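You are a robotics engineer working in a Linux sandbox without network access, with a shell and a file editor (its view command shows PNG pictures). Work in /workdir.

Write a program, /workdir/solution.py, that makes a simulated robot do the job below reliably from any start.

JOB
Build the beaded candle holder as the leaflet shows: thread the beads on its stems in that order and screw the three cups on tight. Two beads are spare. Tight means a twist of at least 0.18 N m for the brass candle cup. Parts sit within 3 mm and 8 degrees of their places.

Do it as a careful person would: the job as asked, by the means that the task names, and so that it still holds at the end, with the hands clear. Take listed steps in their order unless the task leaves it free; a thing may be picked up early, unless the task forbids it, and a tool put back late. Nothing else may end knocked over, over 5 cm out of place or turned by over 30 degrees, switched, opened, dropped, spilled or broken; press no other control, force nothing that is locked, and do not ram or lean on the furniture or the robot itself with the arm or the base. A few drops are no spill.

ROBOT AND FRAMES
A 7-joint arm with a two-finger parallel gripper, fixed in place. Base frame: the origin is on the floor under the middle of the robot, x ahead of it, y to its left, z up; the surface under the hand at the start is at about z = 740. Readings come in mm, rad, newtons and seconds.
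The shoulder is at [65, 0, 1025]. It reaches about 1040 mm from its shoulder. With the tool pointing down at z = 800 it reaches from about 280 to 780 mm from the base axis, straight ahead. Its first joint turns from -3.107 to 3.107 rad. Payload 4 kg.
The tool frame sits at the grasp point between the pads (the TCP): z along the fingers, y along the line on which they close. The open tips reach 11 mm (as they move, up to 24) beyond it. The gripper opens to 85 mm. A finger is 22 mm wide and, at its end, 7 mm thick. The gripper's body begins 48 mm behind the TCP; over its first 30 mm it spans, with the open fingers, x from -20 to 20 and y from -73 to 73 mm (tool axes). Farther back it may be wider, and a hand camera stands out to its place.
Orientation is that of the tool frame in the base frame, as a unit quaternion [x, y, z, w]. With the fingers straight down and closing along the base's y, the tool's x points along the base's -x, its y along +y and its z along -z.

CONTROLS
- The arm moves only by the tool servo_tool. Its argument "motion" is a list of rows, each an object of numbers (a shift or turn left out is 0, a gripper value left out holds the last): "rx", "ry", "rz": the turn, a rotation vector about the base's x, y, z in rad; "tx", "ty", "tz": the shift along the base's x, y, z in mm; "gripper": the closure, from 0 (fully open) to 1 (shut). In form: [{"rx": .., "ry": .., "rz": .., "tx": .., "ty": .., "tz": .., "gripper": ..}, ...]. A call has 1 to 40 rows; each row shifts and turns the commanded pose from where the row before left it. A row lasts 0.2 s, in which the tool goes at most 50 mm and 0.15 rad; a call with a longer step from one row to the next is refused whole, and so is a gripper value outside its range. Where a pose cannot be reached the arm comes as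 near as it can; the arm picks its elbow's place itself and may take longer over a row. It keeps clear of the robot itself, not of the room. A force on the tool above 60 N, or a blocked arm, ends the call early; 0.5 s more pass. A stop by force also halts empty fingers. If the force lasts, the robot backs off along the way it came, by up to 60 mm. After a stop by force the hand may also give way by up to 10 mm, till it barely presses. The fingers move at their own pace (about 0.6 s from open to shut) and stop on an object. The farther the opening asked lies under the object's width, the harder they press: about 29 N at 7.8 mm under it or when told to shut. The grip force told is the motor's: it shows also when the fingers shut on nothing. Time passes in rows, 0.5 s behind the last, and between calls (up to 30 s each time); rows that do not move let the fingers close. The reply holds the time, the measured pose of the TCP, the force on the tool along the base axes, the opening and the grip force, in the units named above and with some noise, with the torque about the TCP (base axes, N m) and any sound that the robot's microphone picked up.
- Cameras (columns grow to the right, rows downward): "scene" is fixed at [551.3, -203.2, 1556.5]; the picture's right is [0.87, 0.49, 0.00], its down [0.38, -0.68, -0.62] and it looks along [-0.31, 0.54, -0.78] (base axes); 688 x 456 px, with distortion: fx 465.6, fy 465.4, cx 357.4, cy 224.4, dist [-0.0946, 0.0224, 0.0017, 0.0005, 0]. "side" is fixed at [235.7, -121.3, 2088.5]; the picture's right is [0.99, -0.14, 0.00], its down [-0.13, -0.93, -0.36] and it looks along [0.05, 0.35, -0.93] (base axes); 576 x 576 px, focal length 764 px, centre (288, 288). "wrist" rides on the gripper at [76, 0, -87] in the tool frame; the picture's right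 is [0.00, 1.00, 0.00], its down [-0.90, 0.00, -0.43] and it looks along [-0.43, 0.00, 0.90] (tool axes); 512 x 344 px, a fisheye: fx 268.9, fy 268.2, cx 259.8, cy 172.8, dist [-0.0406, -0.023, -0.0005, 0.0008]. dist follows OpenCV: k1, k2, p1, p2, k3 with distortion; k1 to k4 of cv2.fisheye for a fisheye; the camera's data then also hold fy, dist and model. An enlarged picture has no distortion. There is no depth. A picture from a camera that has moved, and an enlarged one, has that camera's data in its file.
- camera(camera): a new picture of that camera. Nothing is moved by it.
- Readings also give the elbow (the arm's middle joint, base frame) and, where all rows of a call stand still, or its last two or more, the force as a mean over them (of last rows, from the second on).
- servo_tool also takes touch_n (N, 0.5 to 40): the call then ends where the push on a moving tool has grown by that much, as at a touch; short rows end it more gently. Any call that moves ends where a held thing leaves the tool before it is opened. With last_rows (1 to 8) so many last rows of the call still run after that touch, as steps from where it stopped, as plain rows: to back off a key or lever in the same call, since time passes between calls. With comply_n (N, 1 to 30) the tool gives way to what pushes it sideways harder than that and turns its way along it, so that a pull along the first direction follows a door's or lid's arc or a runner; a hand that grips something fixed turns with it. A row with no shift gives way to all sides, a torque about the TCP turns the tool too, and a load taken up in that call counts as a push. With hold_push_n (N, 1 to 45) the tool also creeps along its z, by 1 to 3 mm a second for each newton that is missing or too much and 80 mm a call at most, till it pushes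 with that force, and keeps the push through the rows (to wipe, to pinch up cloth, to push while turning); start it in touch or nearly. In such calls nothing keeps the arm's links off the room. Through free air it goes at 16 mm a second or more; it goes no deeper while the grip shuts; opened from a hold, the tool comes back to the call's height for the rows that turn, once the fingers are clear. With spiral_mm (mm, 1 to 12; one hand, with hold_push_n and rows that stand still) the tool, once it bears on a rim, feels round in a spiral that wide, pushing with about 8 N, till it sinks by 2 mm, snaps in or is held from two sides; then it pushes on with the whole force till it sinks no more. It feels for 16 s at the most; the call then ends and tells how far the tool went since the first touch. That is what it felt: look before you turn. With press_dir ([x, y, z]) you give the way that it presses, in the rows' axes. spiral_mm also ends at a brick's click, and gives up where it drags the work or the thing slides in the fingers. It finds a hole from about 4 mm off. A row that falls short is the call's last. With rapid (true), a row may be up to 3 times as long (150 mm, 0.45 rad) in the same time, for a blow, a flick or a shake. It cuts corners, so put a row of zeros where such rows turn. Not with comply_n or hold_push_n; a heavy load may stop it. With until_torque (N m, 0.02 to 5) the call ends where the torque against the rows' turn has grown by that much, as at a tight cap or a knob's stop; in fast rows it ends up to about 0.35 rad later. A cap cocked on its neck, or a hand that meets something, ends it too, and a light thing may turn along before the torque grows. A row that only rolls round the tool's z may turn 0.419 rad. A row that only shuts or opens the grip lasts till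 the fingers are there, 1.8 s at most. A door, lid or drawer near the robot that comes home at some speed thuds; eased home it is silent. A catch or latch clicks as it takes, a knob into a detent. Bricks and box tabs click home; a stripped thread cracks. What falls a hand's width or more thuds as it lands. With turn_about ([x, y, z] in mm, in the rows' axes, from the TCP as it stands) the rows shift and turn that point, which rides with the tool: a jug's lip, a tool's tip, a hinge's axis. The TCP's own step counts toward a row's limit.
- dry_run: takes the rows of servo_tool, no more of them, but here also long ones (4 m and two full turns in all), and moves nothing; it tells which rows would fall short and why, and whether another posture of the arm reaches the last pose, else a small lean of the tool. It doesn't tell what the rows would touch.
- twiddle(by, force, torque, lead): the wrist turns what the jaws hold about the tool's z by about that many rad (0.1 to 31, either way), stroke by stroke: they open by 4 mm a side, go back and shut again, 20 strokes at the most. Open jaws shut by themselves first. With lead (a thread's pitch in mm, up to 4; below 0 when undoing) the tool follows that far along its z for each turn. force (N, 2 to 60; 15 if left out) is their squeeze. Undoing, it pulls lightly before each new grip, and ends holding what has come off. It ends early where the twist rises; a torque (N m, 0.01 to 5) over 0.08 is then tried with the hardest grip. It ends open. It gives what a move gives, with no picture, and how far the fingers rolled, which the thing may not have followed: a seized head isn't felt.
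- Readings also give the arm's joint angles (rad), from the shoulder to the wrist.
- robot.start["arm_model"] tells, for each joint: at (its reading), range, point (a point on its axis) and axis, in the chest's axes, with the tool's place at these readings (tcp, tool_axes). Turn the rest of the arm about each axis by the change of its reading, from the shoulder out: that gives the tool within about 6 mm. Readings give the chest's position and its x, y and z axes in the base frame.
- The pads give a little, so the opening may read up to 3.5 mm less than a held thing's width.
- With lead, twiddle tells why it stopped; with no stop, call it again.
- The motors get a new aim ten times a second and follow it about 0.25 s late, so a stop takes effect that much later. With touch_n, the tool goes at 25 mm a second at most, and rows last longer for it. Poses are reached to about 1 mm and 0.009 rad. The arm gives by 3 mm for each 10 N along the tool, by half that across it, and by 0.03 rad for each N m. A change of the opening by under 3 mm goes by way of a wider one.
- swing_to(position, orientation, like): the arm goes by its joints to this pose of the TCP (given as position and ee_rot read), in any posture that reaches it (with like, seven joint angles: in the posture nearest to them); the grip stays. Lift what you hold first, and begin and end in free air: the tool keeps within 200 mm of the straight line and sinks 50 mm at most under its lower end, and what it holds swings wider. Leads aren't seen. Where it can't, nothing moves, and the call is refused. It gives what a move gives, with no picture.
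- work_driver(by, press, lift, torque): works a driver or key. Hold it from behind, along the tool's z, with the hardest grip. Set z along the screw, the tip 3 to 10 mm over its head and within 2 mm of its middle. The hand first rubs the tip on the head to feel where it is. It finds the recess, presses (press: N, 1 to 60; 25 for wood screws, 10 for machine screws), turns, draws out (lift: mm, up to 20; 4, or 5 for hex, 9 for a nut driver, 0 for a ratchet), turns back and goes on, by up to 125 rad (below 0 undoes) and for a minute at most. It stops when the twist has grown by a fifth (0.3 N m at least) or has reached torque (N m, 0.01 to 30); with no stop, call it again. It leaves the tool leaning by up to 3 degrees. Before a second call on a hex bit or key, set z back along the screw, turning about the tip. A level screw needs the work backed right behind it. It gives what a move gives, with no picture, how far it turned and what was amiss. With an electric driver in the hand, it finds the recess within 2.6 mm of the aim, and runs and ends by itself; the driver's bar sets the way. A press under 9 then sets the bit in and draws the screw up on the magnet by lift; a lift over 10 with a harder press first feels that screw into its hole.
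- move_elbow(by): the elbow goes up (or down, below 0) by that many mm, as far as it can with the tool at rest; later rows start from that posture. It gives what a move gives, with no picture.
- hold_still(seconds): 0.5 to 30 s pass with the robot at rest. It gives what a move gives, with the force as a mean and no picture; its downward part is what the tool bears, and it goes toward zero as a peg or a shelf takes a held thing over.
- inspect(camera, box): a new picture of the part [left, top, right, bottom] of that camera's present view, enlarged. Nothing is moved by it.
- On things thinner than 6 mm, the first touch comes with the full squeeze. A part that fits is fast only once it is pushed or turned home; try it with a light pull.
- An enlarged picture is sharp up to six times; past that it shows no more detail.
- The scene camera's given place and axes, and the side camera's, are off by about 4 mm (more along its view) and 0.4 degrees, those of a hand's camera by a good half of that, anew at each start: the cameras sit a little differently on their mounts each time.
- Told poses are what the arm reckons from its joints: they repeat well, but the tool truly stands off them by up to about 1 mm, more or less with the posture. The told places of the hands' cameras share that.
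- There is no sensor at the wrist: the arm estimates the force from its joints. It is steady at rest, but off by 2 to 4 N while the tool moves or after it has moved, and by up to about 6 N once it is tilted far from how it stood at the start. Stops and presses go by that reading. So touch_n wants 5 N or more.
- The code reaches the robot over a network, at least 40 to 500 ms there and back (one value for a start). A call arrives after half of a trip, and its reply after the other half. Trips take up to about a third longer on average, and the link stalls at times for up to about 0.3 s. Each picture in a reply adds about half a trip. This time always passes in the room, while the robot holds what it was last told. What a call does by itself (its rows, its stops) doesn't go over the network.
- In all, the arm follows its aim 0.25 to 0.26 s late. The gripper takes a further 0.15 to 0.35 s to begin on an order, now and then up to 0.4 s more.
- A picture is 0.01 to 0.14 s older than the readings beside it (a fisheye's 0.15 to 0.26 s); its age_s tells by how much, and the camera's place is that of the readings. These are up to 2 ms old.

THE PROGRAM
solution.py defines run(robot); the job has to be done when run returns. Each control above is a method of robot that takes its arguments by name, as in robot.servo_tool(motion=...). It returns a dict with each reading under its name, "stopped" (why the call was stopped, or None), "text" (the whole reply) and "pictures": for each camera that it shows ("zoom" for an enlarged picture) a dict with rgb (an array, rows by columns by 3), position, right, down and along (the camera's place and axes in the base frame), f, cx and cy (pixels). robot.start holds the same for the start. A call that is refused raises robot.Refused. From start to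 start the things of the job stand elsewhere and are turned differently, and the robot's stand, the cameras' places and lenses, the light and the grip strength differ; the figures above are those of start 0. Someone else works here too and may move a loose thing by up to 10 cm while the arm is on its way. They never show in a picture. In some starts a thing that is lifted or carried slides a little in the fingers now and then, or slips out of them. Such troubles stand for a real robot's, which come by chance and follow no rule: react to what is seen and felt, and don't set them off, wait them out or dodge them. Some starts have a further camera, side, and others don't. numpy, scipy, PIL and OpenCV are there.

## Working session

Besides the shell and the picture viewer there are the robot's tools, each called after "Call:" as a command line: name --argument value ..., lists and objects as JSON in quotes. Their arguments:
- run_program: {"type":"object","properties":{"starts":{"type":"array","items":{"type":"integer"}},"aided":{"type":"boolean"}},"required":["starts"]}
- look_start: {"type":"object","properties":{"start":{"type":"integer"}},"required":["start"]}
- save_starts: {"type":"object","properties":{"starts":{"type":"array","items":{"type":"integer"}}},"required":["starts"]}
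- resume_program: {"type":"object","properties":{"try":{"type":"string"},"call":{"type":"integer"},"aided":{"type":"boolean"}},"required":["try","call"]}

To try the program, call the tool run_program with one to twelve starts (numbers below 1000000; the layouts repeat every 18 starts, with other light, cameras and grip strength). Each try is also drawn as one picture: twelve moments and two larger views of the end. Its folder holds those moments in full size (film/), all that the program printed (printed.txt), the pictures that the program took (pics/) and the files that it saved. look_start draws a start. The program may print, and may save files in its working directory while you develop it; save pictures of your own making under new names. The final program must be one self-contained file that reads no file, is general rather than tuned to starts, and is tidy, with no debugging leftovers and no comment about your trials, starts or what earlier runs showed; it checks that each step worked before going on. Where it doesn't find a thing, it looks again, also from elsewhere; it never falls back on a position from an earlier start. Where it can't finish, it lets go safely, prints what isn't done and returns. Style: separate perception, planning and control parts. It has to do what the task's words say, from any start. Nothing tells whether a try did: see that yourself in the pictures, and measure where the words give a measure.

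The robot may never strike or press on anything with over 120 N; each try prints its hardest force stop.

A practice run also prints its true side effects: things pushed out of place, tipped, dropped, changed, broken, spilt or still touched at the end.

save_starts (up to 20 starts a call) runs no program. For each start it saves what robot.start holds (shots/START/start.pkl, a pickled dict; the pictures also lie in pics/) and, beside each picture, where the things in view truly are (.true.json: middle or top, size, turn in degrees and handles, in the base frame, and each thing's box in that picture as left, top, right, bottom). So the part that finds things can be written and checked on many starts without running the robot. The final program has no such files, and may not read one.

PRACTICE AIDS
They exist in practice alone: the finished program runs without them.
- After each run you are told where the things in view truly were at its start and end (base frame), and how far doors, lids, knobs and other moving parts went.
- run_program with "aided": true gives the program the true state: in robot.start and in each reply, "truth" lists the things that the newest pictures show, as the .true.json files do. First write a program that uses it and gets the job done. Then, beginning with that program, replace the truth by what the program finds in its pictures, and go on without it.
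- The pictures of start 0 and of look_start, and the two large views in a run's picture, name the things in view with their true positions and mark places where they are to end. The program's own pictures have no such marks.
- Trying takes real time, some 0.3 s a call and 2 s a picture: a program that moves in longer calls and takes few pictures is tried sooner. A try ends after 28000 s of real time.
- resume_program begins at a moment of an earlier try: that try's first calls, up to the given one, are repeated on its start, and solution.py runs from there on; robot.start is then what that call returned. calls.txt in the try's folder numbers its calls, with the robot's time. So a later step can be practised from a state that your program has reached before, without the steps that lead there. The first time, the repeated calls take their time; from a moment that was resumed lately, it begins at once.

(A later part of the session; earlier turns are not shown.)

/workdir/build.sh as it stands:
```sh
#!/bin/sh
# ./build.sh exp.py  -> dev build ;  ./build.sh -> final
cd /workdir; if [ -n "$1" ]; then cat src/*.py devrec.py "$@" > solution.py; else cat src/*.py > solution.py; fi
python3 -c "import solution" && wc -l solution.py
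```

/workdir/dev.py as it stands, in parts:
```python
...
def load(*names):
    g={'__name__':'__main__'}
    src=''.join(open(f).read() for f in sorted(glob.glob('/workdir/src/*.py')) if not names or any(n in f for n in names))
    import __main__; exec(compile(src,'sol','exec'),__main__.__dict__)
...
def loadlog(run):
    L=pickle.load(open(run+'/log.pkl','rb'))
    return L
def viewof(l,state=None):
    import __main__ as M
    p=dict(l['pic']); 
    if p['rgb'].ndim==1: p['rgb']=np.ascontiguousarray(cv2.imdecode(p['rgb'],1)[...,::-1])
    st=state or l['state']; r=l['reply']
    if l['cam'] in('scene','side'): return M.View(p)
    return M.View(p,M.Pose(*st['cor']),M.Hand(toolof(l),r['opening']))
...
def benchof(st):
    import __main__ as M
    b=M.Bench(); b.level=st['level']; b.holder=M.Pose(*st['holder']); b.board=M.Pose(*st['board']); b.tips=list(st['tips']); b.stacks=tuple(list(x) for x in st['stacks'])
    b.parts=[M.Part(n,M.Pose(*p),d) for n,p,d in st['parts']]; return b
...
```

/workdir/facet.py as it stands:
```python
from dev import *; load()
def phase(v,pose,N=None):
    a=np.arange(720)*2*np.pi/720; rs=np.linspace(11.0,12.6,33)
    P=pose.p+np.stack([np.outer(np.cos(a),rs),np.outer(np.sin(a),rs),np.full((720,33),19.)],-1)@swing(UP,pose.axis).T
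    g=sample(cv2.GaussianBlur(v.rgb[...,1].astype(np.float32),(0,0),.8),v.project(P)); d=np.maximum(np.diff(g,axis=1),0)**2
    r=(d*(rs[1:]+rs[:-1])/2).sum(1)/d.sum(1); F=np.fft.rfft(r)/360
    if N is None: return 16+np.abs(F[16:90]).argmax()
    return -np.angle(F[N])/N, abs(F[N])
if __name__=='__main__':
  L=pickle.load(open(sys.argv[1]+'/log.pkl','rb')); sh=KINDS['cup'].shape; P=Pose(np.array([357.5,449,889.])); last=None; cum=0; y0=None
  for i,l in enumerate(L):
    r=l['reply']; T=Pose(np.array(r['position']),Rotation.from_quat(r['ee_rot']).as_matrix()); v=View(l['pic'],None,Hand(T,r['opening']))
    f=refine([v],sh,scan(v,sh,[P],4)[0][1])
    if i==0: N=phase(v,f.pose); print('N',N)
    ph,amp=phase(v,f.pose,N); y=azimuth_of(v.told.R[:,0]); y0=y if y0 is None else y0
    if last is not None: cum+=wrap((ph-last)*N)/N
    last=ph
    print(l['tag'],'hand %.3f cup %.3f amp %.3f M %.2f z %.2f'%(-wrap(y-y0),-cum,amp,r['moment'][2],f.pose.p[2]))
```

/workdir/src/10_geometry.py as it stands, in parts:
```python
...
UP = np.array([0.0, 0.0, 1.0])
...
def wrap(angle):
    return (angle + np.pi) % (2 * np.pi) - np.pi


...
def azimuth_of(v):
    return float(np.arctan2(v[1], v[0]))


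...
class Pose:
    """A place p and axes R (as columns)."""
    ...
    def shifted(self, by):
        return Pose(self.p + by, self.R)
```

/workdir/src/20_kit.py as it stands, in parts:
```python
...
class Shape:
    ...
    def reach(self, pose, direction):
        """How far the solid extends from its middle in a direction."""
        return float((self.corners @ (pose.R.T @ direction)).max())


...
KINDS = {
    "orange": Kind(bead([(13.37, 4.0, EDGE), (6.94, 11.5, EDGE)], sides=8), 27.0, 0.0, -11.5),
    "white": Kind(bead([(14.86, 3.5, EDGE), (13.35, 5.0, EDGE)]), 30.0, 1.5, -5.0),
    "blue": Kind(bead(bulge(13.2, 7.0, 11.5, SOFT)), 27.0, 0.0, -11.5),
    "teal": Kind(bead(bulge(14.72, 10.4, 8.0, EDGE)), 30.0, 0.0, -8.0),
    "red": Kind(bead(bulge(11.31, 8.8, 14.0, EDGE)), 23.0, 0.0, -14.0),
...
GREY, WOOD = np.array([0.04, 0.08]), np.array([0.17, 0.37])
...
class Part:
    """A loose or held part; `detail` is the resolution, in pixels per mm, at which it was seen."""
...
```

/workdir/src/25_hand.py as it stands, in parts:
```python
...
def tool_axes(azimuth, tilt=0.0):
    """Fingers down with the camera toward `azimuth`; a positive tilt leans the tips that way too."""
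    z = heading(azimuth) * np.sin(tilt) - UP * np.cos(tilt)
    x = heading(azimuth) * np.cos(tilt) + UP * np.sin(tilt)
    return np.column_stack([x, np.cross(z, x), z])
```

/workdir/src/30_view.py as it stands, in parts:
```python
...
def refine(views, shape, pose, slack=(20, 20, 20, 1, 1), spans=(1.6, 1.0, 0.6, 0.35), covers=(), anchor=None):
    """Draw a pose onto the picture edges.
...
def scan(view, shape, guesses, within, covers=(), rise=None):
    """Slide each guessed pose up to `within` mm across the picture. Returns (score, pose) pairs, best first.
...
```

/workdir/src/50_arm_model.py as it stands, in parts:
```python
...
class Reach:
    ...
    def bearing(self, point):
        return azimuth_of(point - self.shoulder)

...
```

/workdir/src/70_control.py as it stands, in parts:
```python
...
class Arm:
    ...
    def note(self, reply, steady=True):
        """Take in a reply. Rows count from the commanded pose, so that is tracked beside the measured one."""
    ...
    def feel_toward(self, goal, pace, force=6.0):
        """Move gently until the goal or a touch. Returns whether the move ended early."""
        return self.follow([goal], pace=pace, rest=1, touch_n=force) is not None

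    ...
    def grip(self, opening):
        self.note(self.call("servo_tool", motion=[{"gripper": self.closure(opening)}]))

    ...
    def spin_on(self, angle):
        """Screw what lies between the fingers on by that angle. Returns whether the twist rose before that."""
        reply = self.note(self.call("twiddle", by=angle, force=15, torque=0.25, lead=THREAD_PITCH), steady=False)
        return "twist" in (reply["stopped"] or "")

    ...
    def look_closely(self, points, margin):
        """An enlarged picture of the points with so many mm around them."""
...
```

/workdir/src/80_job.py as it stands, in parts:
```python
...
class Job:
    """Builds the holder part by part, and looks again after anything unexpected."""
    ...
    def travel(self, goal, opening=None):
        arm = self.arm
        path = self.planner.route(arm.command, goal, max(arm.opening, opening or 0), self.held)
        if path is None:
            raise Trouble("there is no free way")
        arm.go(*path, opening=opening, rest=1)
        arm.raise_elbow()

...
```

```bash
cd /workdir && ls runs && cat exp2.py | head -80; tail -n 12 runs/025_start26/calls.txt | cut -c1-220; cat runs/025_start26/printed.txt | tail -30 | cut -c1-300; cat shots/0/pics/000_scene.true.json | head -c 1500
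```

```text
002_start0
003_start1
003_start11
003_start13
003_start16
003_start17
003_start3
003_start4
003_start6
003_start8
004_start0
005_start0
006_start0
007_start16
007_start3
007_start4
007_start6
008_start0
009_start0
010_start0
011_start0
012_start0
013_start0
014_start0
015_start0
016_start0
017_start0
018_start0
019_start16
019_start3
020_start18
020_start19
020_start20
020_start21
020_start22
020_start23
020_start24
020_start25
020_start26
021_start27
021_start28
021_start29
021_start30
021_start31
021_start32
021_start33
021_start34
021_start35
022_start27
023_start27
024_start27
025_start26
def run(robot):
    robot=Rec(robot)
    def z(): robot.inspect(camera='wrist',box=[220,190,306,276])
    def roll(d,n):
        for i in range(n): robot.servo_tool(motion=[{'rz':d/4}]*4); z()
    robot.tag='lip+'; robot.servo_tool(motion=[{'gripper':1}]); z(); roll(-.04,14)
    robot.tag='lip-'; roll(.04,10); robot.tag='lip+2'; roll(-.04,10)
    robot.servo_tool(motion=[{'gripper':.3}]); robot.servo_tool(motion=[{'tz':-4}]*3)
    def z(): robot.inspect(camera='wrist',box=[216,198,310,292])
    robot.servo_tool(motion=[{'gripper':1}]); robot.tag='dish-'; z(); roll(.04,14)
    robot.tag='dish+'; roll(-.04,30)
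    robot.servo_tool(motion=[{'gripper':.3}])
    robot.save()
338 553.2 s servo_tool
339 553.4 s inspect
340 556.4 s servo_tool
341 556.6 s inspect
342 558.8 s servo_tool
343 561.3 s servo_tool
344 561.5 s inspect
345 595.6 s twiddle
346 596.9 s servo_tool
347 598.3 s servo_tool
348 601.0 s servo_tool
349 601.1 s inspect
{"time_s": 0.0, "things": [{"name": "orange bicone bead", "centre": [281.0, 344.0, 751.0], "size": [27.0, 27.0, 23.0], "yaw": 22.0, "tilt": 0, "foot_top_z": [740.0, 763.0], "box": [365, 232, 378, 244]}, {"name": "white disc bead", "centre": [232.0, 678.0, 750.0], "size": [30.0, 30.0, 10.0], "yaw": 116.0, "tilt": 0, "foot_top_z": [745.0, 755.0], "box": [410, 138, 423, 148]}, {"name": "blue round bead", "centre": [125.0, 379.0, 751.0], "size": [27.0, 27.0, 23.0], "yaw": 150.0, "tilt": 0, "foot_top_z": [740.0, 763.0], "box": [313, 195, 325, 206]}, {"name": "teal wheel bead", "centre": [-65.0, 660.0, 748.0], "size": [30.0, 30.0, 16.0], "yaw": -27.0, "tilt": 0, "foot_top_z": [740.0, 756.0], "box": [312, 107, 323, 116]}, {"name": "red barrel bead", "centre": [287.0, 253.0, 754.0], "size": [23.0, 23.0, 28.0], "yaw": -98.0, "tilt": 0, "foot_top_z": [740.0, 768.0], "box": [348, 262, 358, 277]}, {"name": "black drum bead", "centre": [54.0, 724.0, 755.0], "size": [26.0, 26.0, 20.0], "yaw": 71.0, "tilt": 0, "foot_top_z": [745.0, 765.0], "box": [360, 105, 370, 116]}, {"name": "white disc bead", "centre": [623.0, 233.0, 745.0], "size": [30.0, 30.0, 10.0], "yaw": 174.0, "tilt": 0, "foot_top_z": [740.0, 750.0], "box": [496, 347, 514, 365]}, {"name": "red barrel bead", "centre": [138.0, 439.0, 754.0], "size": [23.0, 23.0, 28.0], "yaw": 135.0, "tilt": 0, "foot_top_z": [740.0, 768.0], "box": [333, 179, 343, 193]}, {"name": "teal wheel bead", "centre": [576.0, 138.0, 748.0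], "size": [30.0, 30.0,
```

```bash
cd /workdir && for r in 015 016 017 018; do echo == $r; ls runs/${r}_start0 | head -20 | tr '\n' ' '; echo; done; python3 facet.py runs/018_start0 2>&1 | tail -90
```

```text
== 015
calls.txt film film.png printed.txt solution.py 
== 016
calls.txt film film.png log.pkl log.txt pics printed.txt solution.py 
== 017
calls.txt film film.png log.pkl log.txt pics printed.txt solution.py 
== 018
calls.txt film film.png log.pkl pics printed.txt solution.py 
N 40
lip+ hand -0.000 cup 0.000 amp 0.014 M 0.13 z 888.89
lip+ hand 0.026 cup 0.015 amp 0.013 M 0.21 z 888.65
lip+ hand 0.069 cup 0.052 amp 0.015 M 0.11 z 888.97
lip+ hand 0.105 cup 0.085 amp 0.014 M 0.33 z 888.79
lip+ hand 0.150 cup 0.127 amp 0.014 M 0.27 z 888.66
lip+ hand 0.185 cup 0.160 amp 0.014 M 0.45 z 888.97
lip+ hand 0.225 cup 0.189 amp 0.014 M 0.36 z 888.66
lip+ hand 0.264 cup 0.224 amp 0.013 M 0.34 z 888.68
lip+ hand 0.307 cup 0.261 amp 0.013 M 0.57 z 888.88
lip+ hand 0.345 cup 0.292 amp 0.014 M 0.38 z 888.85
lip+ hand 0.384 cup 0.303 amp 0.013 M 0.39 z 888.83
lip+ hand 0.429 cup 0.310 amp 0.014 M 0.42 z 888.85
lip+ hand 0.466 cup 0.317 amp 0.014 M 0.35 z 888.92
lip+ hand 0.510 cup 0.324 amp 0.013 M 0.26 z 888.68
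lip+ hand 0.547 cup 0.326 amp 0.013 M 0.06 z 888.77
lip- hand 0.518 cup 0.319 amp 0.013 M -0.20 z 888.61
lip- hand 0.480 cup 0.323 amp 0.015 M -0.07 z 888.79
lip- hand 0.433 cup 0.321 amp 0.014 M 0.01 z 888.90
lip- hand 0.397 cup 0.321 amp 0.013 M 0.25 z 888.77
lip- hand 0.364 cup 0.319 amp 0.013 M -0.09 z 888.80
lip- hand 0.325 cup 0.316 amp 0.014 M -0.21 z 888.79
lip- hand 0.284 cup 0.308 amp 0.015 M -0.09 z 888.77
lip- hand 0.251 cup 0.289 amp 0.015 M -0.16 z 888.67
lip- hand 0.203 cup 0.246 amp 0.015 M -0.26 z 888.75
lip- hand 0.166 cup 0.211 amp 0.014 M -0.39 z 888.59
lip+2 hand 0.195 cup 0.215 amp 0.015 M 0.28 z 888.63
lip+2 hand 0.229 cup 0.220 amp 0.014 M 0.16 z 888.59
lip+2 hand 0.263 cup 0.230 amp 0.013 M 0.29 z 888.88
lip+2 hand 0.308 cup 0.253 amp 0.014 M 0.20 z 888.59
lip+2 hand 0.347 cup 0.263 amp 0.013 M 0.40 z 888.51
lip+2 hand 0.383 cup 0.268 amp 0.014 M 0.21 z 888.91
lip+2 hand 0.426 cup 0.276 amp 0.014 M 0.15 z 888.99
lip+2 hand 0.471 cup 0.284 amp 0.013 M 0.01 z 888.70
lip+2 hand 0.507 cup 0.287 amp 0.014 M 0.16 z 888.84
lip+2 hand 0.549 cup 0.291 amp 0.012 M 0.33 z 888.74
dish- hand 0.559 cup 0.290 amp 0.015 M -0.02 z 888.95
dish- hand 0.527 cup 0.263 amp 0.014 M -0.27 z 888.71
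dish- hand 0.482 cup 0.223 amp 0.014 M -0.25 z 888.68
dish- hand 0.444 cup 0.189 amp 0.014 M -0.16 z 888.74
dish- hand 0.402 cup 0.151 amp 0.014 M 0.05 z 888.90
dish- hand 0.363 cup 0.115 amp 0.015 M 0.12 z 888.71
dish- hand 0.323 cup 0.078 amp 0.014 M 0.10 z 888.64
dish- hand 0.282 cup 0.040 amp 0.014 M 0.34 z 888.86
dish- hand 0.240 cup -0.001 amp 0.014 M -0.38 z 888.74
dish- hand 0.201 cup -0.038 amp 0.014 M 0.22 z 888.70
dish- hand 0.159 cup -0.079 amp 0.014 M -0.13 z 888.83
dish- hand 0.121 cup -0.115 amp 0.014 M -0.28 z 888.79
dish- hand 0.080 cup -0.156 amp 0.014 M 0.25 z 889.15
dish- hand 0.038 cup -0.197 amp 0.014 M -0.05 z 888.67
dish- hand 0.001 cup -0.233 amp 0.014 M 0.36 z 888.69
dish+ hand 0.034 cup -0.201 amp 0.014 M 0.35 z 888.70
dish+ hand 0.073 cup -0.161 amp 0.015 M 0.32 z 888.81
dish+ hand 0.112 cup -0.124 amp 0.015 M 0.21 z 888.71
dish+ hand 0.152 cup -0.084 amp 0.014 M 0.21 z 888.93
dish+ hand 0.192 cup -0.044 amp 0.014 M 0.35 z 888.65
dish+ hand 0.229 cup -0.009 amp 0.014 M 0.28 z 888.78
dish+ hand 0.272 cup 0.034 amp 0.014 M -0.11 z 888.68
dish+ hand 0.307 cup 0.065 amp 0.014 M -0.16 z 888.85
dish+ hand 0.347 cup 0.103 amp 0.014 M 0.19 z 888.53
dish+ hand 0.384 cup 0.137 amp 0.014 M 0.37 z 888.84
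dish+ hand 0.429 cup 0.178 amp 0.014 M 0.30 z 888.81
dish+ hand 0.468 cup 0.211 amp 0.014 M 0.50 z 888.54
dish+ hand 0.505 cup 0.246 amp 0.013 M 0.28 z 888.77
dish+ hand 0.543 cup 0.276 amp 0.014 M 0.47 z 888.62
dish+ hand 0.583 cup 0.301 amp 0.014 M 0.59 z 888.65
dish+ hand 0.622 cup 0.319 amp 0.014 M 0.51 z 888.70
dish+ hand 0.664 cup 0.330 amp 0.014 M 0.36 z 888.84
dish+ hand 0.703 cup 0.339 amp 0.014 M 0.23 z 888.54
dish+ hand 0.754 cup 0.346 amp 0.014 M 0.25 z 888.46
dish+ hand 0.786 cup 0.352 amp 0.014 M 0.36 z 888.60
dish+ hand 0.821 cup 0.360 amp 0.014 M 0.34 z 888.82
dish+ hand 0.857 cup 0.383 amp 0.014 M 0.47 z 888.71
dish+ hand 0.903 cup 0.419 amp 0.013 M 0.45 z 888.55
dish+ hand 0.940 cup 0.448 amp 0.014 M 0.58 z 888.65
dish+ hand 0.981 cup 0.481 amp 0.014 M 0.72 z 888.63
dish+ hand 1.018 cup 0.510 amp 0.014 M 0.72 z 888.93
dish+ hand 1.054 cup 0.540 amp 0.014 M 0.62 z 888.84
dish+ hand 1.099 cup 0.577 amp 0.014 M 0.61 z 888.66
dish+ hand 1.132 cup 0.599 amp 0.014 M 0.62 z 888.66
dish+ hand 1.180 cup 0.614 amp 0.015 M 0.43 z 888.82
```

```bash
cd /workdir && for r in 014 015 016 017; do echo == $r; sed -n '/^def run(robot)/,$p' runs/${r}_start0/solution.py | cut -c1-220 | head -30; (cat runs/${r}_start0/log.txt 2>/dev/null || cat runs/${r}_start0/printed.txt) | cut -c1-200 | head -50; done
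```

```text
== 014
def run(robot):
    robot=Rec(robot)
    def st(r): print({k:r.get(k) for k in ('position','fingers rolled','strokes','stopped','heard')}, 'q7',r['joint angles'][6])
    def z():
        r=robot.inspect(camera='wrist',box=[220,180,300,260]); print('   ',[t for t in r['truth'] if 'cup' in str(t)] or [str(t)[:40] for t in r['truth']][:3],len(r['truth']))
    z()
    for f,t in ((15,.25),(40,.25),(40,.3),(15,.3),(15,.35),(40,.35),(40,.25),(15,.25)):
        robot.tag=str(t); r=robot.twiddle(by=.6,force=f,torque=t,lead=0.7); print(f,t,end=' '); st(r); z()
    robot.save()
    ["{'name': 'orange bicone bead', 'centre':", "{'name': 'white disc bead', 'centre': [2", "{'name': 'blue round bead', 'centre': [1"] 16
15 0.25 {'position': [357.7, 449.1, 913.0], 'fingers rolled': 0.017, 'strokes': 2, 'stopped': 'the twist at the wrist rose to the torque asked for', 'heard': None} q7 0.047
    ["{'name': 'orange bicone bead', 'centre':", "{'name': 'white disc bead', 'centre': [2", "{'name': 'blue round bead', 'centre': [1"] 16
40 0.25 {'position': [357.8, 449.1, 913.0], 'fingers rolled': 0.017, 'strokes': 2, 'stopped': 'the twist at the wrist rose to the torque asked for', 'heard': None} q7 0.033
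    ["{'name': 'orange bicone bead', 'centre':", "{'name': 'white disc bead', 'centre': [2", "{'name': 'blue round bead', 'centre': [1"] 16
40 0.3 {'position': [357.7, 448.8, 913.0], 'fingers rolled': 0.593, 'strokes': 2, 'stopped': None, 'heard': None} q7 -0.503
    ["{'name': 'orange bicone bead', 'centre':", "{'name': 'white disc bead', 'centre': [2", "{'name': 'blue round bead', 'centre': [1"] 16
15 0.3 {'position': [358.2, 449.1, 913.1], 'fingers rolled': 0.017, 'strokes': 2, 'stopped': 'the twist at the wrist rose to the torque asked for', 'heard': None} q7 -0.564
    ["{'name': 'orange bicone bead', 'centre':", "{'name': 'white disc bead', 'centre': [2", "{'name': 'blue round bead', 'centre': [1"] 16
15 0.35 {'position': [358.3, 449.0, 913.2], 'fingers rolled': 0.017, 'strokes': 2, 'stopped': 'the twist at the wrist rose to the torque asked for', 'heard': None} q7 -0.613
    ["{'name': 'orange bicone bead', 'centre':", "{'name': 'white disc bead', 'centre': [2", "{'name': 'blue round bead', 'centre': [1"] 16
40 0.35 {'position': [358.1, 449.0, 913.3], 'fingers rolled': 0.017, 'strokes': 2, 'stopped': 'the twist at the wrist rose to the torque asked for', 'heard': None} q7 -0.613
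    ["{'name': 'orange bicone bead', 'centre':", "{'name': 'white disc bead', 'centre': [2", "{'name': 'blue round bead', 'centre': [1"] 16
40 0.25 {'position': [357.8, 448.8, 913.4], 'fingers rolled': 0.0, 'strokes': 2, 'stopped': 'the twist at the wrist rose to the torque asked for', 'heard': None} q7 -0.611
    ["{'name': 'orange bicone bead', 'centre':", "{'name': 'white disc bead', 'centre': [2", "{'name': 'blue round bead', 'centre': [1"] 16
15 0.25 {'position': [357.8, 448.7, 913.2], 'fingers rolled': 0.017, 'strokes': 2, 'stopped': 'the twist at the wrist rose to the torque asked for', 'heard': None} q7 -0.628
    ["{'name': 'orange bicone bead', 'centre':", "{'name': 'white disc bead', 'centre': [2", "{'name': 'blue round bead', 'centre': [1"] 16
== 015
def run(robot):
    robot=Rec(robot); np.set_printoptions(precision=3,suppress=True)
    def m(n=12,s=.5):
        R=[robot.hold_still(seconds=s) for _ in range(n)]; x=np.array([r['moment'][2] for r in R]); return f"{x.mean():.3f} sd {x.std():.3f} q7 {R[-1]['joint angles'][6]} yaw {Rotation.from_quat([r['ee_rot'] for r in R])
    print('free',m(12,2)); print('free',m())
    robot.servo_tool(motion=[{'gripper':1}]); print('shut',m())
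    for d in (-.02,-.02,-.04,-.1,-.3):
        r=robot.servo_tool(motion=[{'rz':d/4}]*4); print(d,r['moment'][2],m(),r.get('heard'))
    robot.servo_tool(motion=[{'gripper':.5}]); print('open',m())
    for d in (-.1,.1):
        r=robot.servo_tool(motion=[{'rz':d/4}]*4); print(d,r['moment'][2],m(),r.get('heard'))
    robot.servo_tool(motion=[{'gripper':1}]); print('shut',m())
    for d in (.02,.02,.04,.1,.3,.3):
        r=robot.servo_tool(motion=[{'rz':d/4}]*4); print(d,r['moment'][2],m(),r.get('heard'))
    robot.servo_tool(motion=[{'gripper':.5}]); print('open',m())
free 0.062 sd 0.051 q7 0.169 yaw 1.3098 op 41.6
free 0.023 sd 0.032 q7 0.169 yaw 1.3098 op 41.6
shut 0.097 sd 0.098 q7 0.169 yaw 1.3098 op 26.9
-0.02 0.34 0.171 sd 0.138 q7 0.15 yaw 1.2915 op 27.3 None
-0.02 0.24 0.187 sd 0.114 q7 0.134 yaw 1.2700 op 27.3 None
-0.04 0.28 0.106 sd 0.162 q7 0.103 yaw 1.2355 op 27.3 None
-0.1 0.26 0.096 sd 0.104 q7 0.017 yaw 1.1349 op 27.3 None
-0.3 0.31 0.113 sd 0.120 q7 -0.243 yaw 0.8318 op 27.6 None
open -0.021 sd 0.068 q7 -0.239 yaw 0.8343 op 42.7
-0.1 0.13 0.163 sd 0.049 q7 -0.323 yaw 0.7347 op 42.7 None
0.1 -0.12 -0.056 sd 0.047 q7 -0.241 yaw 0.8298 op 42.7 None
shut 0.101 sd 0.116 q7 -0.241 yaw 0.8316 op 27.6
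0.02 -0.07 -0.010 sd 0.114 q7 -0.225 yaw 0.8556 op 27.6 None
0.02 -0.05 0.065 sd 0.123 q7 -0.206 yaw 0.8736 op 27.6 None
0.04 0.22 0.164 sd 0.155 q7 -0.169 yaw 0.9157 op 27.3 None
0.1 -0.24 -0.003 sd 0.104 q7 -0.086 yaw 1.0109 op 27.3 None
0.3 -0.21 -0.018 sd 0.104 q7 0.175 yaw 1.3144 op 28.0 None
0.3 -0.3 -0.040 sd 0.102 q7 0.431 yaw 1.6142 op 27.6 None
open -0.070 sd 0.049 q7 0.431 yaw 1.6147 op 42.7
== 016
def run(robot):
    sys.stdout=open('log.txt','w');robot=Rec(robot); np.set_printoptions(precision=3,suppress=True)
    def yaw(r): return Rotation.from_quat(r['ee_rot']).as_euler('xyz')[2]
    def cup():
        r=robot.hold_still(seconds=.5); return [(t['centre'],t['yaw']) for t in r['truth'] if 'cup' in t['name']]
    for c in ('scene','side','wrist'): r=robot.camera(camera=c); print(c,len(r['truth']),cup())
    def roll(d,T,n=15):
        y=yaw(robot.last); r=robot.servo_tool(motion=[{'rz':d/n}]*n,until_torque=T); print('  roll',d,'T',T,'went %.3f'%wrap(yaw(r)-y),'M',r['moment'][2],(r['stopped'] or '')[:30],r.get('heard'),r['opening'],r['grasp_for
    for T in (.03,.06,.1,.2):
        roll(-.3,T); roll(.3,T)
    print('lip')
    for T in (.15,.2,.25,.3,.35,.4,.5):
        robot.servo_tool(motion=[{'rz':.1}]);robot.servo_tool(motion=[{'rz':-.05}]); robot.servo_tool(motion=[{'gripper':1}]); roll(-.3,T); robot.servo_tool(motion=[{'gripper':.5}])
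    print('dish')
    robot.servo_tool(motion=[{'gripper':.3}]); robot.servo_tool(motion=[{'tz':-4}]*3)
    for T in (.2,.25,.3,.35,.4):
        robot.servo_tool(motion=[{'rz':.1}]);robot.servo_tool(motion=[{'rz':-.05}]); robot.servo_tool(motion=[{'gripper':1}]); roll(-.3,T); robot.servo_tool(motion=[{'gripper':.3}])
    print('undo')
    for T in (.1,.15,.2,.25,.3,.35,.4):
        robot.servo_tool(motion=[{'rz':-.1}]);robot.servo_tool(motion=[{'rz':.05}]); robot.servo_tool(motion=[{'gripper':1}]); roll(.3,T); robot.servo_tool(motion=[{'gripper':.3}])
    robot.save()
scene 16 []
side 16 []
wrist 16 []
  roll -0.3 T 0.03 went -0.004 M -0.09 stopped in row 2: the torque g None 41.6 0.0 []
  roll 0.3 T 0.03 went 0.299 M -0.03 stopped in row 15: the torque  None 41.6 0.1 []
  roll -0.3 T 0.06 went -0.028 M 0.08 stopped in row 3: the torque g None 41.6 0.0 []
  roll 0.3 T 0.06 went 0.066 M -0.03 stopped in row 5: the torque g None 41.6 0.1 []
  roll -0.3 T 0.1 went -0.086 M 0.21 stopped in row 5: the torque g None 41.6 0.0 []
  roll 0.3 T 0.1 went 0.295 M 0.04 stopped in row 15: the torque  None 41.6 0.0 []
  roll -0.3 T 0.2 went -0.298 M 0.05  None 41.6 0.1 []
  roll 0.3 T 0.2 went 0.304 M 0.06  None 41.6 0.0 []
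lip
  roll -0.3 T 0.15 went -0.043 M -0.1 stopped in row 4: the torque g None 27.3 29.3 []
  roll -0.3 T 0.2 went -0.044 M 0.07 stopped in row 4: the torque g None 27.3 29.3 []
  roll -0.3 T 0.25 went -0.052 M -0.05 stopped in row 4: the torque g None 27.3 28.6 []
  roll -0.3 T 0.3 went -0.152 M 0.16 stopped in row 9: the torque g None 27.3 28.4 []
  roll -0.3 T 0.35 went -0.127 M 0.16 stopped in row 8: the torque g None 27.3 28.6 []
  roll -0.3 T 0.4 went -0.089 M 0.09 stopped in row 6: the torque g None 27.3 28.9 []
  roll -0.3 T 0.5 went -0.296 M 0.41  None 27.6 29.0 []
dish
  roll -0.3 T 0.2 went -0.008 M -0.09 stopped in row 3: the torque g None 45.5 28.8 []
  roll -0.3 T 0.25 went -0.008 M -0.13 stopped in row 2: the torque g None 45.8 28.6 []
  roll -0.3 T 0.3 went -0.008 M -0.3 stopped in row 2: the torque g None 45.5 28.4 []
  roll -0.3 T 0.35 went -0.011 M -0.08 stopped in row 3: the torque g None 45.5 28.6 []
  roll -0.3 T 0.4 went -0.011 M -0.25 stopped in row 3: the torque g None 45.1 29.3 []
undo
  roll 0.3 T 0.1 went 0.014 M 0.31 stopped in row 2: the torque g None 45.1 28.4 []
  roll 0.3 T 0.15 went 0.011 M 0.16 stopped in row 2: the torque g None 45.5 28.6 []
  roll 0.3 T 0.2 went 0.014 M 0.03 stopped in row 3: the torque g None 45.5 28.8 []
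  roll 0.3 T 0.25 went 0.013 M 0.31 stopped in row 3: the torque g None 45.8 28.4 []
  roll 0.3 T 0.3 went 0.013 M 0.16 stopped in row 3: the torque g None 45.8 28.5 []
  roll 0.3 T 0.35 went 0.007 M 0.2 stopped in row 2: the torque g None 45.5 29.1 []
  roll 0.3 T 0.4 went 0.010 M 0.26 stopped in row 2: the torque g None 45.1 28.8 []
== 017
def run(robot):
    sys.stdout=open('log.txt','w');robot=Rec(robot); np.set_printoptions(precision=3,suppress=True)
    def yaw(r): return Rotation.from_quat(r['ee_rot']).as_euler('xyz')[2]
    def roll(d,T,n=15):
        y=yaw(robot.last); r=robot.servo_tool(motion=[{'rz':d/n}]*n,**({'until_torque':T} if T else {})); print('  roll',d,'T',T,'went %.3f'%wrap(yaw(r)-y),'M',r['moment'][2],[robot.hold_still(seconds=.5)['moment'][2] fo
    def z(): robot.inspect(camera='scene',box=[365,130,465,250])
    print('dish')
    robot.servo_tool(motion=[{'gripper':.3}]); robot.servo_tool(motion=[{'tz':-4}]*3); z()
    robot.servo_tool(motion=[{'gripper':1}])
    print('undo')
    for i in range(7): roll(.1,0,10)
    z()
    for i in range(16): roll(-.1,0,10)
    z()
    for i in range(12): roll(.1,0,10)
    z()
    robot.servo_tool(motion=[{'gripper':.3}])
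    robot.save()
dish
undo
  roll 0.1 T 0 went 0.097 M -0.04 [-0.08, 0.03, 0.02, -0.01]  None 45.5 28.3
  roll 0.1 T 0 went 0.096 M -0.03 [0.05, -0.01, 0.06, 0.12]  None 45.5 29.1
  roll 0.1 T 0 went 0.098 M -0.02 [0.01, -0.03, -0.02, -0.08]  None 45.5 28.0
  roll 0.1 T 0 went 0.096 M -0.16 [-0.02, -0.09, -0.1, -0.04]  None 45.5 28.6
  roll 0.1 T 0 went 0.098 M 0.14 [0.17, 0.16, 0.15, 0.14]  None 45.5 28.4
  roll 0.1 T 0 went 0.098 M -0.08 [-0.05, -0.06, -0.04, 0.0]  None 45.5 28.8
  roll 0.1 T 0 went 0.094 M -0.06 [-0.05, 0.03, 0.09, 0.09]  None 45.5 28.4
  roll -0.1 T 0 went -0.095 M 0.18 [0.17, 0.19, 0.16, 0.17]  None 45.1 28.2
  roll -0.1 T 0 went -0.097 M 0.3 [0.25, 0.25, 0.28, 0.34]  None 45.1 28.7
  roll -0.1 T 0 went -0.099 M 0.42 [0.32, 0.28, 0.12, 0.23]  None 45.1 28.4
  roll -0.1 T 0 went -0.098 M 0.16 [0.19, 0.22, 0.22, 0.31]  None 45.1 29.0
  roll -0.1 T 0 went -0.100 M 0.14 [0.14, 0.21, 0.13, 0.05]  None 45.1 28.3
  roll -0.1 T 0 went -0.091 M 0.0 [-0.05, -0.04, 0.0, -0.05]  None 45.1 29.5
  roll -0.1 T 0 went -0.101 M 0.12 [-0.08, 0.1, 0.28, 0.35]  None 45.1 28.8
  roll -0.1 T 0 went -0.086 M 0.12 [0.33, 0.11, 0.03, 0.29]  None 45.1 28.3
  roll -0.1 T 0 went -0.093 M 0.27 [-0.09, -0.11, 0.02, 0.26]  None 45.1 28.0
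  roll -0.1 T 0 went -0.089 M 0.18 [0.03, 0.14, 0.37, 0.27]  None 45.1 28.0
  roll -0.1 T 0 went -0.089 M 0.43 [0.25, 0.31, -0.19, 0.15]  None 44.8 28.2
  roll -0.1 T 0 went -0.089 M 0.31 [0.17, 0.47, 0.2, -0.15]  None 45.1 28.1
  roll -0.1 T 0 went -0.089 M 0.45 [0.12, -0.05, -0.09, 0.16]  None 45.1 28.4
  roll -0.1 T 0 went -0.090 M 0.76 [0.43, 0.05, 0.52, -0.2]  None 45.1 29.4
  roll -0.1 T 0 went -0.084 M 0.73 [0.71, 0.4, 0.21, -0.15]  None 45.5 28.9
  roll -0.1 T 0 went -0.090 M 0.44 [0.26, 0.02, 0.33, 0.17]  None 44.8 27.8
  roll 0.1 T 0 went 0.084 M -0.09 [-0.41, -0.18, 0.16, 0.16]  None 45.1 28.9
  roll 0.1 T 0 went 0.081 M -0.56 [0.04, 0.13, 0.24, 0.13]  None 45.1 28.2
  roll 0.1 T 0 went 0.091 M -0.33 [-0.05, 0.24, -0.01, 0.22]  None 45.1 28.7
  roll 0.1 T 0 went 0.088 M -0.18 [-0.04, -0.07, 0.3, -0.3]  None 45.1 27.9
  roll 0.1 T 0 went 0.092 M -0.58 [0.06, -0.04, -0.25, 0.07]  None 45.1 28.5
  roll 0.1 T 0 went 0.093 M -0.46 [-0.08, 0.12, -0.13, -0.14]  None 45.1 28.4
  roll 0.1 T 0 went 0.098 M -0.06 [0.13, -0.17, -0.2, 0.09]  None 45.1 28.5
  roll 0.1 T 0 went 0.088 M 0.01 [-0.2, 0.01, 0.07, 0.09]  None 45.1 28.7
  roll 0.1 T 0 went 0.094 M 0.11 [0.09, 0.08, 0.12, 0.01]  None 45.1 28.6
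  roll 0.1 T 0 went 0.100 M 0.1 [0.14, 0.09, 0.11, 0.08]  None 45.1 28.8
  roll 0.1 T 0 went 0.093 M -0.21 [-0.19, -0.07, -0.06, 0.0]  None 45.1 28.6
  roll 0.1 T 0 went 0.096 M 0.0 [-0.01, 0.0, 0.08, 0.07]  None 45.1 28.9
```

```bash
cd /workdir && python3 -c "
import json
t=json.load(open('shots/0/pics/000_scene.true.json'))
print(t.keys())
for x in t['things']:
    if 'bead' not in x['name']: print(x)
"; sed -n '/^def run(robot)/,$p' runs/012_start0/solution.py | cut -c1-220 | head -30;  cat runs/012_start0/printed.txt runs/012_start0/log.txt 2>/dev/null| cut -c1-250 | head -40;  sed -n '/^def run(robot)/,$p' runs/013_start0/solution.py | cut -c1-220 | head -30;  cat runs/013_start0/printed.txt runs/013_start0/log.txt 2>/dev/null| cut -c1-250 | head -40
```

```text
dict_keys(['time_s', 'things'])
def run(robot):
    robot=Rec(robot)
    def st(r): print({k:r.get(k) for k in ('time','position','fingers rolled','strokes','stopped','heard')}, 'q7',r['joint angles'][6])
    def z(): robot.inspect(camera='wrist',box=[170,130,350,310]); robot.inspect(camera='scene',box=[365,130,465,250])
    z()
    for t in (.25,.25,.3,.35,.45,.6):
        robot.tag=str(t); r=robot.twiddle(by=1,force=15,torque=t,lead=0.7); print(t,end=' '); st(r); z()
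    robot.save()
0.25 {'time': 300.9, 'position': [357.7, 448.9, 912.9], 'fingers rolled': 0.017, 'strokes': 2, 'stopped': 'the twist at the wrist rose to the torque asked for', 'heard': None} q7 0.082
0.25 {'time': 312.6, 'position': [357.6, 448.8, 913.0], 'fingers rolled': 0.035, 'strokes': 2, 'stopped': 'the twist at the wrist rose to the torque asked for', 'heard': None} q7 0.009
0.3 {'time': 324.4, 'position': [357.7, 448.9, 912.9], 'fingers rolled': 0.035, 'strokes': 2, 'stopped': 'the twist at the wrist rose to the torque asked for', 'heard': None} q7 -0.075
0.35 {'time': 332.1, 'position': [358.2, 448.7, 912.9], 'fingers rolled': 0.995, 'strokes': 1, 'stopped': None, 'heard': None} q7 -0.949
0.45 {'time': 346.9, 'position': [357.5, 448.6, 912.8], 'fingers rolled': 0.995, 'strokes': 2, 'stopped': None, 'heard': None} q7 -1.813
0.6 {'time': 354.1, 'position': [358.2, 448.6, 912.8], 'fingers rolled': 0.995, 'strokes': 1, 'stopped': None, 'heard': None} q7 -2.683
def run(robot):
    robot=Rec(robot)
    def st(r): print({k:r.get(k) for k in ('time','position','fingers rolled','strokes','stopped','heard')}, 'q7',r['joint angles'][6])
    def z(): robot.inspect(camera='scene',box=[365,130,465,250])
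    z()
    for f,t in ((15,.25),(40,.25),(40,.35),(40,.45),(40,.6)):
        robot.tag=str(t); r=robot.twiddle(by=1,force=f,torque=t,lead=0.7); print(f,t,end=' '); st(r); z()
    r=robot.servo_tool(motion=[{'gripper':1}])
    m=lambda:np.mean([robot.hold_still(seconds=.5)['moment'][2] for _ in range(6)]).round(3)
    print('m',m())
    for i in range(6):
        r=robot.servo_tool(motion=[{'rz':-.02}]); print(i,r['joint angles'][6],m(),r.get('heard'))
    r=robot.servo_tool(motion=[{'gripper':.5}]); z()
    robot.save()
15 0.25 {'time': 373.5, 'position': [357.3, 448.8, 913.4], 'fingers rolled': 0.384, 'strokes': 2, 'stopped': 'the twist at the wrist rose to the torque asked for', 'heard': None} q7 -2.436
40 0.25 {'time': 396.2, 'position': [357.3, 448.8, 913.9], 'fingers rolled': 0.995, 'strokes': 3, 'stopped': None, 'heard': None} q7 -2.405
40 0.35 {'time': 418.9, 'position': [357.4, 448.6, 914.5], 'fingers rolled': 0.995, 'strokes': 3, 'stopped': None, 'heard': None} q7 -2.426
40 0.45 {'time': 433.7, 'position': [357.3, 448.2, 914.7], 'fingers rolled': 0.995, 'strokes': 2, 'stopped': None, 'heard': None} q7 -2.368
40 0.6 {'time': 448.6, 'position': [357.3, 447.9, 914.9], 'fingers rolled': 0.995, 'strokes': 2, 'stopped': None, 'heard': None} q7 -2.265
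m -0.095
0 -2.276 -0.055 None
1 -2.295 0.107 None
2 -2.313 0.002 None
3 -2.33 -0.09 None
4 -2.353 -0.07 None
5 -2.365 -0.123 None
```

Call:
save_starts --starts '[26]'

```text
shots/26: start.pkl, pics/000_scene.true.json, pics/000_wrist.true.json, pics/000_side.true.json
```

```bash
cd /workdir && cat > mkstate.py <<'EOF'
# mkstate.py RUN CALL -> state.py (job state for resume_program)
import sys,pickle,base64,re,os,zlib
from dev import *; load()
run,n=sys.argv[1],int(sys.argv[2])
if os.path.exists(run+'/states.pkl'):
    S=pickle.load(open(run+'/states.pkl','rb')); start=S['start']; st=S[n]
else:
    start=pickle.load(open('shots/%s/start.pkl'%re.search(r'start(\d+)',run).group(1),'rb'))
    start={k:v for k,v in start.items() if k!='truth'}; start['pictures']={'wrist':start['pictures']['wrist']}
    st=[l for l in loadlog(run) if l['n']<=n][-1]['state']
start['pictures']['wrist']['rgb']=np.zeros_like(start['pictures']['wrist']['rgb'])
open('state.py','w').write('STATE=%r\n'%base64.b64encode(zlib.compress(pickle.dumps((start,st)))).decode())
print(st['stacks'],[p[0] for p in st['parts']],st['held'])
EOF
cat > devrec.py <<'EOF'

import sys, pickle, time, base64, zlib, traceback
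STATE=None
class Rec:
    def __init__(s,robot):
        s._r=robot; s.start=robot.start; s.Refused=robot.Refused; s.log=[]; s.last=robot.start; s.tag=''; s.n=0; s.state=lambda:None; s.states={}
    def __getattr__(s,k):
        f=getattr(s._r,k)
        def g(**a):
            s.states[s.n]=s.state()
            s.n+=1
            r=f(**a)
            if 'position' in r: s.last=r
            if r.get('stopped') or r.get('heard') or k=='twiddle': print(f'   [{s.n} {k} t={r["time"]}]',r.get('stopped'),'|',r.get('heard'),'|',r['position'],r['wrist_force'],r['opening'],r.get('fingers rolled',''))
            for c,p in r.get('pictures',{}).items():
                p=dict(p); p['rgb']=cv2.imencode('.jpg',np.ascontiguousarray(p['rgb'][...,::-1]),[1,95,cv2.IMWRITE_JPEG_SAMPLING_FACTOR,cv2.IMWRITE_JPEG_SAMPLING_FACTOR_444])[1].ravel()
                s.log.append(dict(pic=p,cam=c,tag=s.tag,n=s.n,truth=r.get('truth'),state=s.state(),reply={k:v for k,v in s.last.items() if k not in('pictures','truth','arm_model','text')}))
            return r
        return g
    def save(s):
        start={k:v for k,v in s.start.items() if k!='truth'}; start['pictures']={'wrist':start['pictures']['wrist']}
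        s.states['start']=start; s.states[s.n]=s.state()
        pickle.dump(s.log,open('log.pkl','wb')); pickle.dump(s.states,open('states.pkl','wb')); sys.stdout.flush()
def dump(job):
    b=job.bench; P=lambda p:p and (p.p,p.R)
    return dict(level=b.level,holder=P(b.holder),board=P(b.board),tips=list(b.tips),stacks=[list(x) for x in b.stacks],parts=[(p.name,P(p.pose),p.detail) for p in b.parts],cor=P(job.arm.correction),held=job.held and (job.held.name,P(job.held.pose)),grey=b.grey,spots=np.array(list(b.spots.values()),np.float32),tight=set(job.tight))
def devjob(robot):
    sys.stdout=open('log.txt','w',buffering=1); robot=Rec(robot); np.set_printoptions(precision=2,suppress=True,linewidth=200,floatmode='fixed')
    if STATE: robot.start,st=pickle.loads(zlib.decompress(base64.b64decode(STATE)))
    j=Job(robot); robot.state=lambda:dump(j)
    if STATE:
        b=j.bench; b.holder=Pose(*st['holder']); b.board=Pose(*st['board']); b.tips=list(st['tips']); b.stacks=tuple(st['stacks'])
        b.parts=[Part(n,Pose(*p),d,{n:1.}) for n,p,d in st['parts']]; j.arm.correction=Pose(*st['cor']); j.arm.unwound=True
        b.grey=st.get('grey',GREY); b.spots={tuple(p[:2]//30):p.astype(float) for p in st.get('spots',[])}; j.tight=st.get('tight',set())
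        j.held=st['held'] and Part(st['held'][0],Pose(*st['held'][1]))
        j.arm.note(robot.hold_still(seconds=.5),steady=False)
    return j,robot
EOF
python3 mkstate.py runs/025_start26 349
cat > exp.py <<'EOF'
def run(robot):
    j,robot=devjob(robot); arm=j.arm; b=j.bench
    try:
        seat=b.seat(0,'cup').p; print('seat',seat)
        pose=Pose(seat+UP*(9+1.4),tool_axes(arm.reach.bearing(seat)))
        j.travel(pose.shifted(UP*50),62); print(arm.feel_toward(pose,5.0),arm.pose.p)
        def z(): arm.look_closely(seat+UP*19,17)
        robot.tag='tw'; z()
        for i in range(4):
            s=arm.spin_on(12.5); z()
            if s: break
        q7=arm.reply['joint angles'][6]; print('q7',q7,arm.reply['elbow'])
        def roll(a,n=None):
            n=n or int(abs(a)/.3)+1
            r=arm.note(robot.servo_tool(motion=[{'rz':a/n}]*n),steady=False); return r['moment'][2]
        roll(1.2-q7); print(arm.reply['joint angles'],arm.reply['elbow'],arm.pose.p)
        print('base',[roll(-.08,3) for _ in range(6)])
        arm.grip(0); print(arm.opening,arm.reply['grasp_force'],arm.reply['wrist_force']); robot.tag='firm'; z()
        for i in range(36):
            print(i,roll(-.06,3),arm.opening,arm.reply['wrist_force']); z()
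        arm.grip(62); robot.tag='open'; z()
    except Exception: traceback.print_exc(file=sys.stdout)
    robot.save()
EOF
./build.sh state.py exp.py
```

```text
[['orange', 'white', 'blue', 'teal', 'red'], ['black', 'white', 'red', 'teal', 'orange', 'blue'], ['orange', 'white', 'blue', 'teal', 'red']] ['pink', 'cup', 'green', 'cup', 'black'] None
1784 solution.py
```

Call:
resume_program --try "runs/025_start26" --call 349

```text
start 26: the program ran to its end; ended at 773 s after 91 calls; force stops 0; side effects: none; picture: runs/027_start26/film.png
truly, at the start (base frame, mm): orange bicone bead middle [472.0, 281.0, 756.0], turned 162.0 degrees; white disc bead middle [312.0, 394.0, 745.0], turned -15.0 degrees; blue round bead middle [227.0, 509.0, 751.0], turned 2.0 degrees; teal wheel bead middle [-33.0, 763.0, 748.0], turned 83.0 degrees; red barrel bead middle [410.0, 203.0, 754.0], turned 178.0 degrees; black drum bead middle [273.0, 759.0, 750.0], turned -36.0 degrees; white disc bead middle [725.0, 420.0, 745.0], turned 151.0 degrees; red barrel bead middle [257.0, 458.0, 754.0], turned 16.0 degrees; teal wheel bead middle [390.0, 340.0, 748.0], turned 115.0 degrees; orange bicone bead middle [224.0, 791.0, 751.0], turned -113.0 degrees; blue round bead middle [142.0, 474.0, 751.0], turned 38.0 degrees; orange bicone bead middle [503.0, 211.0, 756.0], turned 23.0 degrees; white disc bead middle [690.0, 182.0, 745.0], turned -128.0 degrees; blue round bead middle [281.0, 311.0, 751.0], turned 42.0 degrees; teal wheel bead middle [585.0, 457.0, 748.0], turned -37.0 degrees; red barrel bead middle [627.0, 254.0, 759.0], turned -62.0 degrees
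truly, at the end (base frame, mm): orange bicone bead middle [428.0, 450.0, 781.0], turned 165.0 degrees; white disc bead middle [428.0, 449.0, 798.0], turned -32.0 degrees; blue round bead middle [428.0, 449.0, 814.0], turned -10.0 degrees; teal wheel bead middle [368.0, 509.0, 836.0], turned 31.0 degrees; red barrel bead middle [428.0, 449.0, 856.0], turned -168.0 degrees; black drum bead middle [368.0, 510.0, 780.0], turned -62.0 degrees; white disc bead middle [367.0, 510.0, 795.0], turned -141.0 degrees; red barrel bead middle [368.0, 510.0, 814.0], turned -14.0 degrees; teal wheel bead middle [428.0, 449.0, 834.0], turned 114.0 degrees; orange bicone bead middle [368.0, 510.0, 855.0], turned -155.0 degrees; blue round bead middle [308.0, 570.0, 814.0], turned -14.0 degrees; orange bicone bead middle [308.0, 570.0, 781.0], turned 39.0 degrees; white disc bead middle [308.0, 570.0, 798.0], turned -106.0 degrees; blue round bead middle [368.0, 509.0, 878.0], turned 32.0 degrees; teal wheel bead middle [308.0, 570.0, 834.0], turned -37.0 degrees; red barrel bead middle [308.0, 570.0, 856.0], turned -45.0 degrees
```

```bash
cd /workdir && cat runs/027_start26/log.txt | cut -c1-200; cat > facet2.py <<'EOF'
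from facet import *
import __main__ as M
L=loadlog(sys.argv[1]); sh=KINDS['cup'].shape; stem=int(sys.argv[2]); last=None; cum=0; y0=None
for i,l in enumerate(L):
    if not l['tag']: continue
    r=l['reply']; v=viewof(l); b=benchof(l['state']); P=Pose(np.r_[b.tips[stem][:2],b.tips[stem][2]+9.5])
    f=refine([v],sh,scan(v,sh,[P],4)[0][1]); N=40
    ph,amp=phase(v,f.pose,N); y=azimuth_of(v.told.R[:,0])
    if y0 is not None: hand+=wrap(y-y0)
    else: hand=0
    y0=y
    if last is not None: cum+=wrap((ph-last)*N)/N
    last=ph
    print(l['n'],l['tag'],'hand %.3f cup %.3f amp %.3f M %.2f'%(-hand,-cum,amp,r['moment'][2]),f.pose.p-P.p)
EOF
python3 facet2.py runs/027_start26 0
```

```text
seat [307.82 568.78 889.00]
False [308.00 568.60 898.90]
   [5 twiddle t=659.6] None | None | [307.7, 569.3, 898.8] [0.5, 1.1, 1.0] 67.2 12.497
   [7 twiddle t=701.0] the twist at the wrist rose to the torque asked for | None | [307.7, 569.9, 898.1] [0.8, 0.6, 0.0] 67.6 5.166
q7 -1.239 [186.0, 292.8, 1299.1]
[0.827, 1.035, -0.932, 0.967, 0.773, 1.443, 0.764] [308.9, 259.0, 1244.0] [308.50 569.70 897.40]
base [0.11, 0.16, 0.03, 0.07, 0.0, -0.02]
45.6 19.8 [-0.2, 0.0, 0.2]
0 0.13 45.6 [0.2, 1.5, 0.2]
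1 0.0 45.6 [0.4, 0.1, 0.9]
2 0.28 45.6 [-0.6, -0.3, 1.2]
3 0.43 45.6 [-0.7, 0.1, 1.0]
4 0.31 45.6 [-0.3, 0.0, 1.3]
5 0.36 45.6 [0.3, -0.4, -0.2]
6 0.48 45.6 [0.8, -0.3, -0.5]
7 0.34 45.6 [0.8, -0.2, 0.4]
8 0.39 45.6 [-0.1, -0.7, -0.3]
9 0.39 45.6 [-1.2, 0.2, 1.1]
10 0.29 45.1 [-0.5, 0.6, 0.8]
11 0.44 44.9 [-0.1, -1.1, 1.2]
12 0.56 45.1 [-0.7, 0.3, 1.1]
13 0.5 45.1 [-0.2, 0.4, 0.4]
14 0.47 45.6 [0.9, 0.8, 0.0]
15 0.28 45.6 [-1.0, 1.4, 0.4]
16 0.33 45.6 [0.7, -0.7, 1.1]
17 0.28 45.6 [0.9, 0.4, 0.4]
18 0.21 45.6 [0.3, 0.5, 0.6]
19 0.26 45.1 [0.3, -0.6, 0.5]
20 0.42 44.9 [0.2, 0.0, -0.8]
21 0.42 45.1 [0.3, 2.3, 1.3]
22 0.25 45.6 [0.7, -0.2, 0.6]
23 0.34 45.6 [-0.8, 0.9, -0.2]
24 0.35 45.6 [0.0, -0.1, 1.2]
25 0.33 45.6 [-1.1, 0.1, 1.1]
26 0.29 45.1 [-0.6, 0.1, 0.5]
27 0.32 45.1 [-0.1, 1.1, 2.3]
28 0.36 45.1 [-3.8, 1.7, 0.9]
29 0.61 45.6 [-4.2, 1.8, 1.7]
30 0.32 45.6 [0.2, 0.4, 0.6]
31 0.29 45.6 [2.1, -1.8, 1.8]
32 0.34 45.6 [0.7, -0.2, 1.0]
33 0.26 45.6 [-0.5, 0.7, 0.7]
34 0.25 45.1 [1.3, -1.2, -0.1]
35 0.3 44.9 [0.9, 0.3, 0.4]Traceback (most recent call last):
  File "/workdir/facet2.py", line 8, in <module>
    ph,amp=phase(v,f.pose,N); y=azimuth_of(v.told.R[:,0])
           ~~~~~^^^^^^^^^^^^
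  File "/workdir/facet.py", line 4, in phase
    P=pose.p+np.stack([np.outer(np.cos(a),rs),np.outer(np.sin(a),rs),np.full((720,33),19.)],-1)@swing(UP,pose.axis).T
                                                                                                ^^^^^
NameError: name 'swing' is not defined
```

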